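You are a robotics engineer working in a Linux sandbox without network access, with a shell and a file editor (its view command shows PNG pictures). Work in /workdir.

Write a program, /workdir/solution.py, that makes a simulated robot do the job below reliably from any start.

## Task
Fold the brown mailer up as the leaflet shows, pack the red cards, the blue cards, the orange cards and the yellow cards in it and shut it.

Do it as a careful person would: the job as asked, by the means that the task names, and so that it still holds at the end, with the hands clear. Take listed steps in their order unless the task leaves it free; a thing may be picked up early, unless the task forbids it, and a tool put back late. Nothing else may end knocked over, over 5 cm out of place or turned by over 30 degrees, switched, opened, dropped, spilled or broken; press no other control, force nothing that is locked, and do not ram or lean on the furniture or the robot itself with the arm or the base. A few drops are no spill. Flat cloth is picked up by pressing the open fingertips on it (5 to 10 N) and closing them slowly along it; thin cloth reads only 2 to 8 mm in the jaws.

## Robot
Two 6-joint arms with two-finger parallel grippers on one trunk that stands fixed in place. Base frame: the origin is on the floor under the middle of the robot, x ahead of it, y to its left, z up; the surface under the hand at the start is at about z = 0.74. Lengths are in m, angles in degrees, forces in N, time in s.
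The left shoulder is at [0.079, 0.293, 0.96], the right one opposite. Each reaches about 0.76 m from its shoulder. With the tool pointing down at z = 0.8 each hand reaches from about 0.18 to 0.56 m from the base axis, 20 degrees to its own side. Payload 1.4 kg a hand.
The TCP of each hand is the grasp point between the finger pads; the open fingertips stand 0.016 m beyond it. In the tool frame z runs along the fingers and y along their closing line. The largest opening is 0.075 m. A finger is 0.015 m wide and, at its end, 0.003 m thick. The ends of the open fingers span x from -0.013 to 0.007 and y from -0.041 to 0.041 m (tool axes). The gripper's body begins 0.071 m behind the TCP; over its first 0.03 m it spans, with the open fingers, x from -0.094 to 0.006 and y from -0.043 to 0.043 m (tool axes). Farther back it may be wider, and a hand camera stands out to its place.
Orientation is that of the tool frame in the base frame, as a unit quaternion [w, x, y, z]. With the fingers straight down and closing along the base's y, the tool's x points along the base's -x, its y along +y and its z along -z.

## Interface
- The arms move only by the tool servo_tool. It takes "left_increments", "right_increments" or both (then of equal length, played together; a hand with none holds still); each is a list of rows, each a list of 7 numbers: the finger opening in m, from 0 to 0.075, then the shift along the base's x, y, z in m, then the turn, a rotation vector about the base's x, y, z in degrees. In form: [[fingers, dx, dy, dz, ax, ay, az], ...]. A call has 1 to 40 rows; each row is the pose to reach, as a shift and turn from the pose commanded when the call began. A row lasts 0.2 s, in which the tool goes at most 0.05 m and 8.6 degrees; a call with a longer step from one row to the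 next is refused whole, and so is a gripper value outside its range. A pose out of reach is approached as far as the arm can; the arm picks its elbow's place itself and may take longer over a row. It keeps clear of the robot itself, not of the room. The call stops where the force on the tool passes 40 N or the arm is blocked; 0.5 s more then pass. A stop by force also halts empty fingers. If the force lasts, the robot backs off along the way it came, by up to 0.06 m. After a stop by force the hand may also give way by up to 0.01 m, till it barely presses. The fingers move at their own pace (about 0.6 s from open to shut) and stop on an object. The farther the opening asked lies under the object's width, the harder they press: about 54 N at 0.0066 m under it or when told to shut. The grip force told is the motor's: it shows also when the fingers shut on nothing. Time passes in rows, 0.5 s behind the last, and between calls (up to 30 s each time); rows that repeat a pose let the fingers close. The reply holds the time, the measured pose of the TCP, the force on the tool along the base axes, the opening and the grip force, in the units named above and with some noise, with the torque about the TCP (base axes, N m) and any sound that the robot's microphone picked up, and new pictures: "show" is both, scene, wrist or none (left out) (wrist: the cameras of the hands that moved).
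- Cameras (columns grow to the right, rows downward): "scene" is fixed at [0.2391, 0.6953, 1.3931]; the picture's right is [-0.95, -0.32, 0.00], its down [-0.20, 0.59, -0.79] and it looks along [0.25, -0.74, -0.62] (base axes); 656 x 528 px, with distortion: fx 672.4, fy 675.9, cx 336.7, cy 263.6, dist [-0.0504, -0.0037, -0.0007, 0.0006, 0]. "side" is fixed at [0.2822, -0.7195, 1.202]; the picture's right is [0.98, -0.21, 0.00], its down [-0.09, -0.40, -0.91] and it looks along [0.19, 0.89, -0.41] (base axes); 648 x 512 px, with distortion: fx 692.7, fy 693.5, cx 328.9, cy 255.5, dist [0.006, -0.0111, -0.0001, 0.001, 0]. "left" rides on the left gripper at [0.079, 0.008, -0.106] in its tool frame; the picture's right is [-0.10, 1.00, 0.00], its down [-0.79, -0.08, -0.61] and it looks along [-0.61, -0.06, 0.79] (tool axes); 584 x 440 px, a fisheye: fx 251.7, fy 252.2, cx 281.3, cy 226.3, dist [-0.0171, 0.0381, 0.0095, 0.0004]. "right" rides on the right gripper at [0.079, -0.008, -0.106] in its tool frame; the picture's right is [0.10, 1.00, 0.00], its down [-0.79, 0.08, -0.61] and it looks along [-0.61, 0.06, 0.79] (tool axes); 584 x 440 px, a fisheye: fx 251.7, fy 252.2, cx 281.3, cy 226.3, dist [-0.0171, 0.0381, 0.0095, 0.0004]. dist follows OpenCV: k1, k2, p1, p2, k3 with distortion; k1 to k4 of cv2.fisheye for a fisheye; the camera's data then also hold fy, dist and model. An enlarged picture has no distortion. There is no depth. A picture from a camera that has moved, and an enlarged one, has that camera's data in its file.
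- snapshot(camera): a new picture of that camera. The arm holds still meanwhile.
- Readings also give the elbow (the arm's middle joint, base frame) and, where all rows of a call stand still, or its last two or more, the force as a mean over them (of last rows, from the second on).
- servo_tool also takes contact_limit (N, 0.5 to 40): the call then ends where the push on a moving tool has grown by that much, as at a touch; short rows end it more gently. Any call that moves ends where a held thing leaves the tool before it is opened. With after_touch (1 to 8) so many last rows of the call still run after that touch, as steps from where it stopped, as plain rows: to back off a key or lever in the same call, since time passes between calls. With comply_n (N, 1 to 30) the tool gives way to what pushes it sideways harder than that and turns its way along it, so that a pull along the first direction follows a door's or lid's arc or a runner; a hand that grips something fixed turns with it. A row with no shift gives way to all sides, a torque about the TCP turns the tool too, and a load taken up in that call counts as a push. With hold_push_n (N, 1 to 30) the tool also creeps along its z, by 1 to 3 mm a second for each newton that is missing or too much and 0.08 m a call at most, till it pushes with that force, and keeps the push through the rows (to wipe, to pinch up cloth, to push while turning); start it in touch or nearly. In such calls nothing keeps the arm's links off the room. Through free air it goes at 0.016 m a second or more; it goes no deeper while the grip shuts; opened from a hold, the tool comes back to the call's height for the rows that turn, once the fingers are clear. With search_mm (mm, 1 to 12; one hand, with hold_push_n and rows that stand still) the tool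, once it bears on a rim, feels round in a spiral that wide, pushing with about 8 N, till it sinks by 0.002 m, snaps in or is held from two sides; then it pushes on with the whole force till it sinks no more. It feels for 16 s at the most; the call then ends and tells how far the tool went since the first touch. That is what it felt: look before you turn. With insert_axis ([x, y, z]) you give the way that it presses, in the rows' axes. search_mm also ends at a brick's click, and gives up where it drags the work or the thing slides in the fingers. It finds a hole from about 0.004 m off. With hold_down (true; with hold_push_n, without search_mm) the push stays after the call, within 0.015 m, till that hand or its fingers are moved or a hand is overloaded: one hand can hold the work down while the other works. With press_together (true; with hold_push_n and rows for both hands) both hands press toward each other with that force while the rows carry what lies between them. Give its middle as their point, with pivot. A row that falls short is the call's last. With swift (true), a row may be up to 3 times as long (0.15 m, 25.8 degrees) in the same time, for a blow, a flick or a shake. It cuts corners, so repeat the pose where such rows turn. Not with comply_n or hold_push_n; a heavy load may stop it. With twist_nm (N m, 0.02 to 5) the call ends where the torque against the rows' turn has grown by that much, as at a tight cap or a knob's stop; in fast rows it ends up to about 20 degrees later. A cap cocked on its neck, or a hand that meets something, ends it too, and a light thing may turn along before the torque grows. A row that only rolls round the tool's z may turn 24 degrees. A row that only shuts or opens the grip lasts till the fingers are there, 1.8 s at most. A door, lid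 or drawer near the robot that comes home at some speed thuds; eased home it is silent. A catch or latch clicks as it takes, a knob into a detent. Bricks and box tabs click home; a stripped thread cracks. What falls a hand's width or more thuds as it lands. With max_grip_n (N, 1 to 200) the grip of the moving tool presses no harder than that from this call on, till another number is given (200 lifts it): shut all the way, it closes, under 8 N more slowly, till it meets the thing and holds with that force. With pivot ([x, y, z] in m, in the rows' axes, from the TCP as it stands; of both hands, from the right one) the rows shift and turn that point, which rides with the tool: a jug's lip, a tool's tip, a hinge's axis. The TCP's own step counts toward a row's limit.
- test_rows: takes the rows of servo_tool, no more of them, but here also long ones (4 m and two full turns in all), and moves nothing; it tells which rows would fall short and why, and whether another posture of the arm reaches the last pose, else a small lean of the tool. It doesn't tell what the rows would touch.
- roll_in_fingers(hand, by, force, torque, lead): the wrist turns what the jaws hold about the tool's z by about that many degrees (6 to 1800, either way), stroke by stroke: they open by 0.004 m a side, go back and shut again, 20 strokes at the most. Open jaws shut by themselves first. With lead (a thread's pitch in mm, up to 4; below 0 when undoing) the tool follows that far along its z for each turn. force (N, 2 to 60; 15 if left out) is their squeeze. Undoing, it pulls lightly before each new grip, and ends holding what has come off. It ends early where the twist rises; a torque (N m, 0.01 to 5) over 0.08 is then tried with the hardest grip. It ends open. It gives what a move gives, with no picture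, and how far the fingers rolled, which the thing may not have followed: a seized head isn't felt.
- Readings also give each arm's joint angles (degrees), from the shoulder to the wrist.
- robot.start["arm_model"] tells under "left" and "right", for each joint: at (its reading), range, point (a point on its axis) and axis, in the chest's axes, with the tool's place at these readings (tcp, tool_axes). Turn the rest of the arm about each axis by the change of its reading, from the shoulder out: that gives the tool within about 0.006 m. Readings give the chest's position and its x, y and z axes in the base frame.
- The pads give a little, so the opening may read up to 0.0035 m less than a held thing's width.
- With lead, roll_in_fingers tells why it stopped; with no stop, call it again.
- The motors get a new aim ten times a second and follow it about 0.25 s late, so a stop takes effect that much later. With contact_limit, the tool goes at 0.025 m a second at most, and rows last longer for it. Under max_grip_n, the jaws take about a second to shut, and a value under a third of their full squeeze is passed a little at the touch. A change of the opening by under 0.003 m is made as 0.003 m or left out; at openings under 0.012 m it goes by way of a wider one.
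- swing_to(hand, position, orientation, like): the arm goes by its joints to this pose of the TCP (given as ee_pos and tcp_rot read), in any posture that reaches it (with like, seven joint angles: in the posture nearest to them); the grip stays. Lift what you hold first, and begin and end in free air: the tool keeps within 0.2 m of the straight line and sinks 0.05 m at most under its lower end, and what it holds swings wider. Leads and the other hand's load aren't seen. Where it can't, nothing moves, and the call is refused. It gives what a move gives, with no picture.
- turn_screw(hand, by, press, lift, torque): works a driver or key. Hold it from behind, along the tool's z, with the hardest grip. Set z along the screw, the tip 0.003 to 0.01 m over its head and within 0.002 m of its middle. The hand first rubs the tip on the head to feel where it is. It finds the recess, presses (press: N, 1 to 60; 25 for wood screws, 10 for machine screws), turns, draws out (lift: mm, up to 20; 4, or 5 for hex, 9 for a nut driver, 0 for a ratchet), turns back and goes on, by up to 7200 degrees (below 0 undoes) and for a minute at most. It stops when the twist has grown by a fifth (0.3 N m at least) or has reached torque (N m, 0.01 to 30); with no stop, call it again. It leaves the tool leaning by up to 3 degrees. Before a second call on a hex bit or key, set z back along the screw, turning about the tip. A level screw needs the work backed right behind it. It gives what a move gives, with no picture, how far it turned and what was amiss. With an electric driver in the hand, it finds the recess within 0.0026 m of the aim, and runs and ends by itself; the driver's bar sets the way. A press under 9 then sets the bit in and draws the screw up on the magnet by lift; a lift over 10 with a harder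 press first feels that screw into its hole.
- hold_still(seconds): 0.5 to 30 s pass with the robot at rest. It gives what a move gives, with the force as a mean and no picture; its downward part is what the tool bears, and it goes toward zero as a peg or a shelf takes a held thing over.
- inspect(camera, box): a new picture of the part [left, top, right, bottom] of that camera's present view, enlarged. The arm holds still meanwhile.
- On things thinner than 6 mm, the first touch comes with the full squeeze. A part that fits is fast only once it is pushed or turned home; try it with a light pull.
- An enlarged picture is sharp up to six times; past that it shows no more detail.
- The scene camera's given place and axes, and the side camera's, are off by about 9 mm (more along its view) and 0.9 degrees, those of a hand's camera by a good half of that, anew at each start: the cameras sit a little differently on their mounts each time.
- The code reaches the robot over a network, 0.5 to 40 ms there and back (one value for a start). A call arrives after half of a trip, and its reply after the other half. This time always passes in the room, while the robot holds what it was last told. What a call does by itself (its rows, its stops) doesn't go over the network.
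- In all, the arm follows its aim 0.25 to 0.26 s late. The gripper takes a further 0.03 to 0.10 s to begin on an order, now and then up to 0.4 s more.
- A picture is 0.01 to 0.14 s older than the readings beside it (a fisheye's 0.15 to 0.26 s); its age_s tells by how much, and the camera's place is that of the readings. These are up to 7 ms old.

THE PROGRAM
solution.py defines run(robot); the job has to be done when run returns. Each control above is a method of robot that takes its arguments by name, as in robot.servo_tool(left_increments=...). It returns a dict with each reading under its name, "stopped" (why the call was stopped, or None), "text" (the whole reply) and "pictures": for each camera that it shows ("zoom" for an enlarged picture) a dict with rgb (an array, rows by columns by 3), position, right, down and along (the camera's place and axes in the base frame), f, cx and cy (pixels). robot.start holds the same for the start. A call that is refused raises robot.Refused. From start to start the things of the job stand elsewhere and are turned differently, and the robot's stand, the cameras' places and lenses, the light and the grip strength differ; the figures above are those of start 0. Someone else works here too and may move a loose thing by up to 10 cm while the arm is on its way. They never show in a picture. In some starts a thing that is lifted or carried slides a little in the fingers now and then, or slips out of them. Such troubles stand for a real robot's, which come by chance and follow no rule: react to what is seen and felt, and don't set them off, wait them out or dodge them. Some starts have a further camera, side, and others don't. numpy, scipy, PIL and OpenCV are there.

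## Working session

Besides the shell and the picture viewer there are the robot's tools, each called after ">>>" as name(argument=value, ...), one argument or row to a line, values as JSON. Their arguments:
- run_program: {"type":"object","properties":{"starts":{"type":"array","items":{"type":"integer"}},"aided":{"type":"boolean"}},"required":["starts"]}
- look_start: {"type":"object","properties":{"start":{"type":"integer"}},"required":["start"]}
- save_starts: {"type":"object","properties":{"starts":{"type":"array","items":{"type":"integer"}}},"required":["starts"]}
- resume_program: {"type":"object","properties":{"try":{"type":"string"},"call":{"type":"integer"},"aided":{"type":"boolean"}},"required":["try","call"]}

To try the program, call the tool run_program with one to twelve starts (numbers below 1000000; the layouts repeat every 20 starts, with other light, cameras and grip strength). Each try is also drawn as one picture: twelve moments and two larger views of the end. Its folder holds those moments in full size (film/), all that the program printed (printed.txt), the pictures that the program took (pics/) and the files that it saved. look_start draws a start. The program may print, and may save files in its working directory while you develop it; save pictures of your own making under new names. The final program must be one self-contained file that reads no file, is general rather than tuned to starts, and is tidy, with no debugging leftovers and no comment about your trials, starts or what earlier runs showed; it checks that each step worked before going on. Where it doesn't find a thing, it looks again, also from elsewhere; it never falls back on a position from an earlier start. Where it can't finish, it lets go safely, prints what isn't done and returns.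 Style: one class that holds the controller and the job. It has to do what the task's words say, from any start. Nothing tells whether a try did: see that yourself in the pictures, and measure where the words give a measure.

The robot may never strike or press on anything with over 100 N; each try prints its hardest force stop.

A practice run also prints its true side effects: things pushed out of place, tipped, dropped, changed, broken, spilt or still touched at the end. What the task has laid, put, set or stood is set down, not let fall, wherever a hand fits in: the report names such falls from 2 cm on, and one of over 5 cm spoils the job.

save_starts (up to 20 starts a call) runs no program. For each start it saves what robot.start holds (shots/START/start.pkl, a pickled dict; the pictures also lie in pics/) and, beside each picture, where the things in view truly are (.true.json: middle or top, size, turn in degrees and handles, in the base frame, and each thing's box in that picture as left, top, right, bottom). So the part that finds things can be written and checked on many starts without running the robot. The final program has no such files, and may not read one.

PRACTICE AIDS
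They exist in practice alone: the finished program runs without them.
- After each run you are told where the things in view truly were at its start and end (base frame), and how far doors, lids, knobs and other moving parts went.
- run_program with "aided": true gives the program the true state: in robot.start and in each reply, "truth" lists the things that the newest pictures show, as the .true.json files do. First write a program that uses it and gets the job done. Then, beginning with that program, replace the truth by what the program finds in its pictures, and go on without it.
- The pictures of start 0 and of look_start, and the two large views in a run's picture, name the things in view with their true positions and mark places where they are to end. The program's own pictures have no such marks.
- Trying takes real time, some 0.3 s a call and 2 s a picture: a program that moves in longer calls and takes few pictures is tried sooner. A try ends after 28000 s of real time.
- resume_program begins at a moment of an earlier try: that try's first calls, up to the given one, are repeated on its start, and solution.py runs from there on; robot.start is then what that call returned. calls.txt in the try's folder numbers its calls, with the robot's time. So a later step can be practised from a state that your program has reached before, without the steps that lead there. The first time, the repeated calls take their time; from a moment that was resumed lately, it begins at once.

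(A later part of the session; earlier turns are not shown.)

```bash
cd /workdir; cat src/30_fold.py; cat full.sh b.sh
```

```text
    # ---- Holding ----

    def place(self, way):
        return apply(inv(self.box) @ way.pose, TIP)

    def route(self, s, way, height, wide=None):
        """Way points that rise to a height, go round the mailer that wide, and come down to the way point."""
        ways = [self.shifted(w, max(0, height - self.place(w)[2]) * (W - np.clip(w.pose[0, 3] / 150 - 3.2, 0, 0.7) * U))
                for w in (self.goal[s], way)]
        if wide:
            ways[1:1] = [self.shifted(w, max(0, wide - s * self.place(w)[1]) * s * V) for w in ways]
        return ways + [way]

    def hold_down(self, s, spot, R, span=0, slant=20, force=20.0):
        way = self.way([*spot, HALF], R, span, CORNER)
        self.move({s: self.route(s, self.shifted(way, 16 * W - slant * U), 75) + [self.shifted(way, 9 * W)]})
        self.move({s: [way, self.shifted(way, push=-force * W)]}, speed=60)

    def lift_off(self, s, slant=12):
        here = self.shifted(self.goal[s])
        self.move({s: [here, here, self.shifted(here, 12 * W)]}, speed=80)
        above = self.shifted(here, 75 * W - slant * U)
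        self.move({s: [self.shifted(here, 18 * W - slant * U), above, self.shifted(above, max(0, 130 - s * self.place(here)[1]) * s * V)]})

    def park(self, *hands, ahead=0):
        """Takes hands up beside the mailer, where their cameras see all of it."""
        x, y = np.clip(self.box[:2, 3], (300, -60), (400, 70))
        ways = {}
        for s in hands:
            R = lean(s, 0, 25, 50 + ahead / 2)
            ways[s] = self.route(s, Way(pose(R, [x - 20 + ahead, y + s * 165, TABLE + 150] - R @ TIP), 75, np.zeros(3)), 150)
        self.move(ways, speed=160, rest=1)

    # ---- Creasing ----

    def pinch_up(self, s, edge, inward, R, length, force, angle=40):
        """Raises a flat panel with one hand: one fingertip presses on the card beyond the crease while
        the other squeezes the panel's edge and rolls it up. Tells whether the edge stayed on the pad."""
        across = V * np.sign(inward @ R[:, 1])
        line = R @ across
        foot = edge + (length / (line @ inward) + 74) / 2 * line + HALF * W

        def at(a, grip, push=0.0):
            reach = foot - edge - length * ((1 - cos(a)) * inward + sin(a) * W) + HALF * W
            span = 75 if grip == 75 else np.linalg.norm(reach)
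            roll = Rotation.align_vectors(reach, line)[0].as_matrix()
            way = self.way(foot, roll @ R, grip, CORNER + across * span / 2, -push * W)
            return way._replace(at=CORNER + across * span / 5)

        self.move({s: self.route(s, self.shifted(at(0, 75), 10 * W), 75)})
        self.settle(s)
        self.move({s: [at(0, 75), at(0, 75, force)]}, speed=50, rest=1)
        self.move({s: at(0, 20, force)}, speed=400, rest=7, max_grip_n=0.55 * force)
        first = self.opening(s)
        if first > length:
            self.move({s: [at(a, 20, force) for a in np.linspace(0, angle, 5)[1:]]}, speed=18, rest=2)
        held = first > length and self.opening(s) > length - 6
        self.note('pinch', first, self.opening(s), self.tip(s, CORNER - across * self.opening(s) / 2)[2])
        self.move({s: self.goal[s]._replace(grip=75)}, speed=400, rest=3, max_grip_n=200)
        loose = self.shifted(self.goal[s])
        self.move({s: [loose, self.shifted(loose, 12 * W - 6 * inward), self.shifted(at(8, 75), 40 * W - 8 * inward)]}, speed=80)
        return held

    def pad_arc(self, crease, inward, R, length, angles, bite=13):
        """Way points of a finger pad that folds a panel: first by its edge, then by its face."""
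        pad = TIP - V * 20 * np.sign(inward @ R[:, 1])
        slope = np.degrees(np.arcsin(inward @ R[:, 2]))
        ways = []
        for a in angles:
            along, normal = sin(a) * W - cos(a) * inward, -sin(a) * inward - cos(a) * W
            reach = bite * (sin(slope) * inward - cos(slope) * W if a < 90 - slope else -along)
            place = crease + length * along + HALF * normal + reach
            ways.append(self.way(place + max(0, 2 - place[2]) * W, R, 40, pad))
        return ways

    def fold_over(self, s, line, inward, length, R, hold, first, most):
        """Gets a pad under a panel's raised edge and folds the panel over while the other hand holds."""
        arc = self.pad_arc(line, inward, R, length, np.linspace(max(12, first - 15), most, 13))
        self.move({s: self.route(s, self.shifted(arc[0], 25 * W - 18 * inward), 45) + [self.shifted(arc[0], 4 * W - 10 * inward)]}, speed=90)
        self.hold_down(-s, *hold)
        self.follow(s, [self.shifted(arc[0], -6 * inward)] + arc)
        self.peek('pressed')
        self.dwell(30)
        back = self.pad_arc(line, inward, R, length, np.linspace(most, 60, 7))
        self.move({s: back + [self.shifted(back[-1], 48 * W - 8 * inward)]}, speed=80)
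        self.lift_off(-s)

    def dwell(self, seconds):
        """Card that is held folded springs back less."""
        for _ in range(round(seconds / 30)):
            self.reading = self.robot.hold_still(seconds=30)

    def make_room(self, s):
        """Takes the other hand out to its own side."""
        other = self.goal[-s]
        rise, shift = max(0, 85 - self.place(other)[2]) * W, max(0, 190 + s * self.place(other)[1]) * -s * V
        self.move({-s: [self.shifted(other, rise), self.shifted(other, rise + shift)]})

    def lift_panel(self, name, s, *pinch):
        """Gets a flat panel's edge off the table, so that a finger finds room under it."""
        def attempt(_):
            self.make_room(s)
            self.angles[name] = 12 if self.pinch_up(s, *pinch) else 3
            self.look(name)

        self.insist(lambda: self.angles.get(name, 0) > 6, attempt, 'a panel does not come off the table', 6)

    def crease_wing(self, s, most):
        name = 'wing', s
        self.lift_panel(name, s, np.array([200, s * 130, 0]), -s * V, lean(s, 0, 33), 48, 20, 36)
        self.fold_over(s, np.array([200, s * 82, 0]), -s * V, 48, lean(s, 20, 33), ((185, -s * 26), lean(-s, 22, 25)), self.angles[name], most)
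        self.angles[name] = 90
        self.look(name)

    def lift_side(self, s):
        self.lift_panel(('inner', s), s, np.array([0, s * 213.2, 0]), -s * V, lean(s, 0, 15), 59, 20)

    def crease_front_wall(self, s, most):
        self.lift_panel('front', s, np.array([-121.7, s * 40, 0]), U, lean(s, 0, 20, 90), 57.7, 26)
        self.fold_over(s, np.array([-64, s * 22, 0]), U, 57.7, lean(s, -18, 38, 90), ((23, -s * 30), lean(-s, -2, 36, 90), 0, 0, 25), self.angles['front'], most)
        self.angles.update({'front': 86, ('front ear', s): -20, ('front ear', -s): -20})
        self.look('front', ('front ear', s), ('front ear', -s))

    def slide(self, target):
        """Draws the blank over the table with a fingertip on each side wall."""
        def spot(s, box, height=0.0, push=(0, 0, 0)):
            R, u = lean(s, 0, 4, 80), np.clip(285 - apply(self.box, s * 135 * V)[0], 10, 50)
            return Way(pose(R, apply(box, (u, s * 135, HALF + height)) - R @ TIP), 0, np.array(push, float))

        press = -12 * W
        self.move({s: self.route(s, spot(s, self.box, 9), 75) for s in HAND})
        self.move({s: [spot(s, self.box), spot(s, self.box, 0, press)] for s in HAND}, speed=40, rest=1)
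        drag = {s: press + 6 * unit((spot(s, target).pose - spot(s, self.box).pose)[:3, 3] + 1e-6) for s in HAND}
        self.move({s: [spot(s, blend(self.box, target, t), 0, drag[s]) for t in np.linspace(0, 1, 5)] for s in HAND}, speed=60, rest=1)
        self.move({s: [spot(s, target, 0, press), spot(s, target), spot(s, target, 75)] for s in HAND}, speed=80)
        self.box = target
        self.look()

    def sweep(self, panel, angle, spot, R, gap=0.0, grip=0.0, finger=(1, -1)):
        """The way point behind a panel whose crease is at that angle."""
        return self.against({**self.angles, panel: angle}, panel, spot, R, grip, finger, gap)

    def above_table(self, way, height=1.5):
        low = apply(inv(self.box) @ way.pose, finger_points(way.grip))[:, 2].min()
        return way._replace(pose=self.shifted(way, max(0, height - HALF - low) * W).pose)

    def crease_flap(self, s, most):
        def at(a, gap=0.0):
            spot = np.interp(a, [60, 150], [284, 281]), s * np.interp(a, [15, 50, 150], [65, 58, 52])
            R, grip = lean(s, np.interp(a, [60, 130], [56, 45]), 18), np.interp(a, [100, 140], [40, 0])
            return self.above_table(self.sweep('flap', a, spot, R, gap, grip, (s,)))

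        nearer = LEFT if self.box[1, 3] > 0 else RIGHT
        self.lift_panel('flap', nearer, np.array([293.3, nearer * 69.9, 0]), -U, lean(nearer, 0, 34, 50), 46.7, 24)
        first = self.angles['flap']
        start = at(first, gap=1)
        self.move({s: self.route(s, self.shifted(start, 22 * s * V + 5 * W), 75, 130)})
        self.hold_down(-s, (160, s * 15), lean(-s, 28, 28), force=24)
        self.follow(s, [start] + [at(a) for a in np.linspace(first, most, 10)[1:]])
        self.peek('pressed', at=(200, 0, 20))
        self.dwell(30)
        back = [at(a) for a in np.linspace(most, 45, 7)]
        self.move({s: back + [self.shifted(back[-1], 50 * s * V + 50 * W)]}, speed=80)
        self.angles['flap'] = 75
        self.lift_off(-s)
        self.look('flap')

    def crease_back_wall(self, s, most):
        """Takes the lid by a wing and carries it over the base, nearly level: that folds the back wall
        forward and the lid back, out of the hands' way. Then draws the blank to the station."""
        def at(a, pitch, grip=0.0, force=0.0, height=19.5):
            lid = panel_poses({'back': a, 'lid': pitch - a})['lid']
            way = self.way(apply(lid, (148, s * 82, height)), lid[:3, :3] @ lean(s), grip, np.zeros(3), force * (cos(a) * W - sin(a) * U))
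            return way._replace(at=apply(inv(way.pose) @ self.box @ lid, (105, s * (82 - 35 * sin(a)), 0)))

        R, first = lean(-s, 12, 34, 90), self.angles.get('back', 0)
        pitch = first + self.angles.get('lid', 0)
        self.move({s: self.route(s, at(first, pitch, 40, height=78), 62) + [at(first, pitch, 40)]})
        self.hold_down(-s, (-22, -s * 21), R, slant=0, force=26)
        self.move({s: at(first, pitch)}, speed=60, rest=4)
        self.note('wing grip', self.opening(s))
        arc = np.linspace(first, most, 10)[1:]
        force = np.interp(arc, [30, 70], [9.5, 7.3])
        self.move({s: [at(a, a / 12, 0, f) for a, f in zip(arc, force)],
                   -s: [self.shifted(self.goal[-s], push=0.85 * f * sin(a) * U - 26 * W) for a, f in zip(arc, force)]}, speed=60, rest=2)
        self.peek('z')
        self.dwell(30)
        self.move({s: [at(a, 12) for a in np.linspace(most, 92, 5)], -s: self.shifted(self.goal[-s], push=-18 * W)}, speed=60, rest=2)
        self.lift_off(-s, slant=0)
        self.make_room(s)
        self.angles.update(back=88, lid=-75)
        self.box = self.station = self.far
        self.move({s: at(92, 12)}, speed=70, rest=2)
        self.move({s: at(92, 12, 30)}, speed=100, rest=2)
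        self.move({s: at(92, 12, 30, height=75)})
        self.angles.update({'back': 75, 'lid': -70, ('back ear', s): -10, ('back ear', -s): -10})
        self.look('back', 'lid', ('back ear', s), ('back ear', -s))

    def crease_ear(self, s, end, most):
        """Folds an ear in past the right angle; `end` is 1 at the back and -1 at the front."""
        name = ('back ear' if end > 0 else 'front ear', s)

        def at(a, gap=0.0):
            R = lean(s, 52, 32) if end > 0 else lean(s, np.interp(a, [100, 140], [-12, 0]), 38, 90)
            return self.sweep(name, a, (end * 87, s * 135), R, gap)

        first = self.angles.get(name, 0)
        start = at(first, gap=12)
        self.hold_base(-s)
        self.move({s: self.route(s, self.shifted(start, 30 * s * V + 25 * W), 85, 175) + [start]})
        self.follow(s, [at(a) for a in np.linspace(first, most, 9)], 5)
        self.peek('pressed')
        self.dwell(30)
        back = [at(a) for a in np.linspace(most, 65, 6)]
        self.move({s: back + [self.shifted(back[-1], 45 * s * V + 25 * W)]}, speed=80)
        self.angles[name] = 82
        self.lift_off(-s, slant=0)
        self.look(name, name[0].split()[0], 'lid')

    def hold_base(self, s):
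        self.hold_down(s, (-14, s * 34), lean(s, 0, 28, 84), slant=0, force=18)

    def hold_ear(self, s):
        """Takes a back ear and presses it onto the base, which sets the back wall upright."""
        ear, first = ('back ear', s), self.angles['back']

        def at(a, grip=0.0, down=0.0):
            place = apply(panel_poses({**self.angles, 'back': a})[ear], (92, s * 130, 0))
            return self.way(place, turn(V, 90 - a) @ lean(s, 0, 32, 90 - self.angles[ear]), grip, TIP, -down * W)

        self.move({s: self.route(s, self.shifted(at(first, 36), 42 * W), 90)})
        self.settle(s)
        self.move({s: at(first, 36)}, speed=80)
        self.move({s: at(first)}, speed=60, rest=3)
        self.move({s: [at(a, 0, 5) for a in np.linspace(first, 90, 4)] + [at(90, 0, 16)]}, speed=50)
        self.angles['back'] = 90
        self.note('ear grip', self.opening(s))

    def roll_side(self, s):
        """The near hand raises a side wall against the ears and bends its inner half over them. The
        other hand pinches it flat, and the near hand presses the tabs into their slots."""
        inner = ('inner', s)

        def behind(outer, top, inward=0.0, down=0.0, gap=0.0):
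            shape = {('outer', s): outer, ('top', s): top, inner: self.angles[inner] + min(outer, 5)}
            spot = np.interp(outer, [30, 90], [0, 30]), s * np.interp(outer, [0, 30, 70], [208, 196, 175])
            R = lean(s, np.interp(outer, [20, 80], [44, 59]), np.interp(outer, [20, 80], [24, 8]))
            way = self.above_table(self.against(shape, inner, spot, R, np.interp(outer, [60, 90], [0, 48]), (-s,), gap))
            return self.shifted(way, push=-s * inward * V - down * W)

        def on_top(down):
            return self.way((32, s * 78, 56), lean(s, 61, 9), 42, TIP - s * V * 21, -down * W)._replace(at=TIP - s * V * 21 - 12 * W)

        def astride(v, w, down=0.0, gap=0.0):
            grip = 94.8 - v + gap
            return self.way((-16, s * v, w), lean(s, 0, 34), grip, TIP - s * V * grip / 2, -down * W)

        def show(tag):
            self.note(self.tip(s, TIP - s * V * self.opening(s) / 2), self.load(s), self.tip(-s, TIP - s * V * self.opening(-s) / 2), self.opening(-s), self.heard)
            self.peek(tag, half=130, at=(0, s * 60, 50))

        self.move({s: self.route(s, self.shifted(behind(0, 0, gap=2), 22 * s * V + 6 * W), 85, 200)})
        rise = [behind(a, min(a, 6), min(a / 8, 2.3) * sin(a), -min(a / 8, 2.3) * cos(a)) for a in np.linspace(0, 90, 10)]
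        self.move({s: [behind(0, 0, gap=2)] + rise}, speed=50)
        self.move({s: [behind(90, *stage) for stage in ((15, 6, 3), (30, 4.5, 6.5), (50, 2, 8.5), (70, 0.8, 9))] + [on_top(9)]}, speed=40, rest=1)
        show('over')
        loose = self.shifted(self.goal[-s])
        free = loose._replace(grip=30) if self.place(loose)[2] > 10 else loose
        rise = (85 - self.place(loose)[2]) * W
        self.move({-s: [loose, loose, free, free, self.shifted(free, 15 * W), self.shifted(free, rise), astride(20, 85, gap=-30), astride(62, 76, gap=10)]}, speed=80)
        show('above')
        self.settle(-s)
        self.move({-s: [astride(62, 50, 1, 8), astride(63, 38, 5, 3), astride(65, 24, 4, 1), astride(68, 9, 3, 1)],
                   s: [on_top(9), on_top(9), on_top(4), on_top(1)]}, speed=40)
        show('down')
        self.move({-s: [astride(76, 8, 1), astride(85.8, 8)._replace(grip=0)]}, speed=30, rest=4)
        show('pinched')
        self.move({-s: self.goal[-s]}, rest=2, max_grip_n=4)
        for force in (12, 18, 22, 25, 28):
            self.move({s: on_top(force)}, speed=40, rest=3)
            show('press %d' % force)
            if self.heard:
                break
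        else:
            self.move({-s: self.goal[-s]._replace(grip=12)}, rest=4)
            show('eased')
        self.release_side(s)

    def release_side(self, s):
        free = self.shifted(self.goal[-s], grip=30 if self.heard else 60)
        self.move({-s: free, s: self.shifted(self.goal[s], push=-6 * W)}, speed=100, rest=3, max_grip_n=200)
        self.move({-s: [self.shifted(free, 70 * W - 16 * U), self.shifted(free, 75 * W - 16 * U - 120 * s * V)]}, speed=80)
        loose = self.shifted(self.goal[s])
        self.move({s: [loose, loose, self.shifted(loose, 9 * W + 8 * s * V), self.shifted(loose, 25 * W + 70 * s * V)]}, speed=80)
        self.angles.update({('outer', s): 90, ('top', s): 90, ('inner', s): 90})
        latched, self.heard = self.heard, []
        self.look(('outer', s), 'back', 'lid')
        if not latched and not MOCK:
            raise Setback('no click')

    def wall_grip(self, s, ahead, grip, rise=0.0, down=0.0):
        return self.way((-27 - rise / 4, s * 90, 42 + rise), lean(s, 0, ahead), grip, TIP, -down * W)

    def carry_box(self, s, station):
        self.move({s: self.route(s, self.wall_grip(s, 25, 30, 35), 85) + [self.wall_grip(s, 25, 30)]})
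        self.move({s: self.wall_grip(s, 25, 0)}, speed=80, rest=3)
        self.box = station
        self.move({s: self.wall_grip(s, 25, 0)}, speed=60, rest=2)
        self.move({s: self.wall_grip(s, 25, 30)}, speed=80, rest=2)

    def lid_push(self, s, a, gap=0.0):
        spot = np.interp(a, [-30, 10], [208, 225]), s * np.interp(a, [-20, 30], [62, 30])
        return self.sweep('lid', a, spot, lean(s, np.interp(a, [0, 30, 70], [58, 50, 35]), 12), gap)

    def raise_lid(self, s, most=28):
        """One hand holds a side wall while the other swings the lid up and past upright."""
        first = self.angles['lid']
        start, free, held = self.lid_push(s, first, gap=8), self.wall_grip(-s, 52, 30), self.wall_grip(-s, 52, 0)
        self.move({-s: free, s: self.route(s, self.shifted(start, 50 * s * V), 85, 170) + [start]})
        self.move({-s: [held, held, self.shifted(held, push=-8 * W)]}, speed=80, rest=2)
        self.follow(s, [self.lid_push(s, a) for a in np.linspace(first, most, 9)], 5)
        self.peek('raised', half=150, at=(0, 0, 80))
        self.move({s: [self.lid_push(s, most), self.lid_push(s, -10)]}, speed=80)
        self.move({-s: [held, free, free, self.shifted(free, 26 * W - 24 * U), self.shifted(free, 34 * W - 24 * U - 60 * s * V)]}, speed=80)
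        self.angles['lid'] = 3

    def hold_wall(self, s, force=20):
        way = self.way((5, s * 91, 59.8), lean(s, 32, 10), 0, CORNER + s * 2.5 * V)
        self.move({s: [self.shifted(way, 20 * W + 50 * s * V), self.shifted(way, 7 * W)]}, speed=80, rest=1)
        self.settle(s)
        self.move({s: [way, self.shifted(way, push=-force * W)]}, speed=40, rest=1)

    def bend_lid(self, s, most=76):
        self.follow(s, [self.lid_push(s, a) for a in np.linspace(0, most, 7)], 5)
        self.peek('bent', half=150, at=(0, 0, 80))
        self.dwell(30)
        back = [self.lid_push(s, a) for a in np.linspace(most, 22, 5)]
        self.move({s: back + [self.shifted(back[-1], 50 * W + 60 * s * V)]}, speed=80)
        self.angles['lid'] = 0.654 * most - 8

    def ridge_grip(self, s, lid, flap, grip, out, pressing=True):
        """The way point with one fingertip on the lid and the other on the flap, astride their crease."""
        poses = panel_poses({**self.angles, 'lid': lid, 'flap': flap})
        (along, _, up), (down, _, front) = -poses['lid'][:3, :3].T, poses['flap'][:3, :3].T * [[1], [1], [-1]]
        R = lean(s, out, 28, 90)
        span = grip * R[:, 1] * np.sign(R[0, 1])
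        behind, below = np.linalg.lstsq(np.c_[along, -down], span + HALF * (front - up), rcond=None)[0]
        on_flap = min(220, 4.5 * max(0, flap - self.angles['flap'])) / below
        on_lid = (min(234, 6 * max(0, lid - self.angles['lid'])) - on_flap * (below + 124.3 * cos(flap))) / (124.3 - behind)
        place = apply(poses['lid'], (246.6, 0, 0)) + behind * along + HALF * up - span / 2
        return self.way(place, R, grip, CORNER, -pressing * (on_flap * front + on_lid * up))

    def shut_lid(self, s, flap=112):
        def show(tag):
            self.note(self.tip(s, CORNER), self.place(self.goal[s]), self.load(s), self.heard)
            self.peek(tag, half=130, at=(0, 0, 80))

        lid, rest = self.angles['lid'], self.angles['flap']
        start = self.ridge_grip(s, lid, rest, 48, 5)
        self.move({s: self.route(s, self.shifted(start, 25 * W), 175)})
        self.move({s: [start, self.ridge_grip(s, 50, (rest + flap) / 2, 45, -5), self.ridge_grip(s, 55, flap, 42, -12)]}, speed=40, rest=2)
        show('bent in')
        self.move({s: [self.ridge_grip(s, a, flap, 42, -15) for a in (62, 67, 72)]}, speed=40, rest=2)
        show('entered')

        def on_lid(a, force, grip=66, out=8):
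            R = lean(s, out, 28, 90)
            lid = panel_poses({**self.angles, 'lid': a})['lid']
            return self.way(apply(lid, (206, 0, -HALF)), R, grip, CORNER + V * np.sign(R[0, 1]) * grip / 2, force * lid[:3, 2])

        self.move({s: on_lid(72, 3, out=0)}, speed=40, rest=2)
        show('let go')
        for force in (5, 9, 14):
            self.move({s: on_lid(90, force)}, speed=40, rest=3)
            show('press %d' % force)
        self.dwell(30)
        up = self.shifted(on_lid(90, 0), 80 * W + 20 * U)
        self.move({s: [on_lid(90, 0), up, self.shifted(up, 190 * s * V)]}, speed=60)
        self.angles['lid'] = 90
        self.peek('shut', half=150, at=(0, 0, 80))
        self.dwell(30)
        self.peek('later', half=150, at=(0, 0, 80))

    # ---- The job ----

    def insist(self, done, attempt, failure, tries=4):
        for count in range(tries + 1):
            if done():
                return
            if count < tries:
                attempt(count)
        raise Setback(failure)

    def at_station(self):
        off = inv(self.station) @ self.box
        return np.linalg.norm(off[:2, 3]) < 14 and off[0, 0] > cos(4)

    def arrange(self):
        """Clears the table and slides the blank to its station, where either is needed."""
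        def attempt(_):
            self.slide(self.station)
            self.clear_table()

        self.clear_table()
        self.insist(self.at_station, attempt, 'the blank does not slide into reach')

    def crease(self, name, least, fold, most):
        """Folds a crease, farther each time, till it stays at the least angle."""
        def attempt(count):
            self.arrange()
            fold(most + 7 * count)

        self.insist(lambda: self.angles.get(name, 0) >= least, attempt, 'a crease does not stay folded')

    def crease_lid(self):
        self.crease('flap', 66, partial(self.crease_flap, RIGHT), 100)
        for s in HAND:
            self.crease(('wing', s), 83, partial(self.crease_wing, s), 155)

    def crease_walls(self):
        self.crease('back', 55, partial(self.crease_back_wall, LEFT), 144)
        self.crease('front', 75, partial(self.crease_front_wall, RIGHT), 152)
        for s in HAND:
            self.arrange()
            self.lift_side(s)

    def crease_ears(self):
        for s in HAND:
            for end, name in ((-1, 'front ear'), (1, 'back ear')):
                self.crease((name, s), 72, partial(self.crease_ear, s, end), 138)

    def build_side(self, s, first):
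        if first:
            self.hold_ear(-s)
            self.peek('ear held')
        else:
            self.hold_base(-s)
        self.roll_side(s)

    def pack_all(self):
        def attempt(colour, _):
            T = self.packs[colour]
            handy, taken = self.handy(self.side_of(T)), grown(footprint(panel_corners(self.box, self.angles)), 50)
            approach = grown(footprint([[T[:2, 3], T[:2, 3] - (120, 0)]]), 45)
            if not (self.pack(colour) or self.shift_pack(colour, taken, handy)
                    or self.evict(taken | approach, COLOURS[:COLOURS.index(colour) + 1])):
                raise Setback(f'no hand can get at the {colour} cards')
            self.look()

        for colour in COLOURS:
            self.insist(partial(self.in_box, colour), partial(attempt, colour), f'the {colour} cards are not in the mailer', 8)

    def close_box(self):
        self.carry_box(LEFT, pose(turn(W, -22), self.far[:3, 3]))
        self.raise_lid(RIGHT)
        self.look('lid')
        self.hold_wall(LEFT)
        self.look('lid', hands=[RIGHT])
        self.bend_lid(RIGHT)
        self.look('lid', 'flap', hands=[RIGHT])
        self.shut_lid(RIGHT)
        self.lift_off(LEFT, slant=0)
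        self.look('lid')
#!/bin/bash
# full.sh truth [first step index] [last] [resume json]
python3 - "$@" <<'P'
import sys,json,subprocess
S=["j.find_blank()","j.survey(j.calibrate())","j.look()","@cal","j.arrange()","@arr","j.crease_lid()","@lid","j.crease_walls()","@walls","j.crease_ears()","@ears","j.build_side(RIGHT,1)","@side1","j.build_side(LEFT,0)","@side2","j.pack_all()","@packed","j.close_box()","@end"]
a=sys.argv[1:]; cfg={}
if a[0]=='mock': S=["print(j.robot._r.tag);j.survey(0)"]+S[2:]
else: cfg['truth']=int(a[0])
if len(a)>1 and a[1]!='-': S=S[:S.index('@'+a[1])+1]
if len(a)>2: S=S[S.index('@'+a[3])+1:]; cfg['resume']=a[2:4]
subprocess.run(['./b.sh',json.dumps({**cfg,'steps':S})])
P
#!/bin/bash
# usage: b.sh 'json cfg'
cd /workdir/src && echo "$1" > cfg.json && cat [0-8]*.py 90_dev.py > ../solution.py && python3 -m py_compile ../solution.py
```

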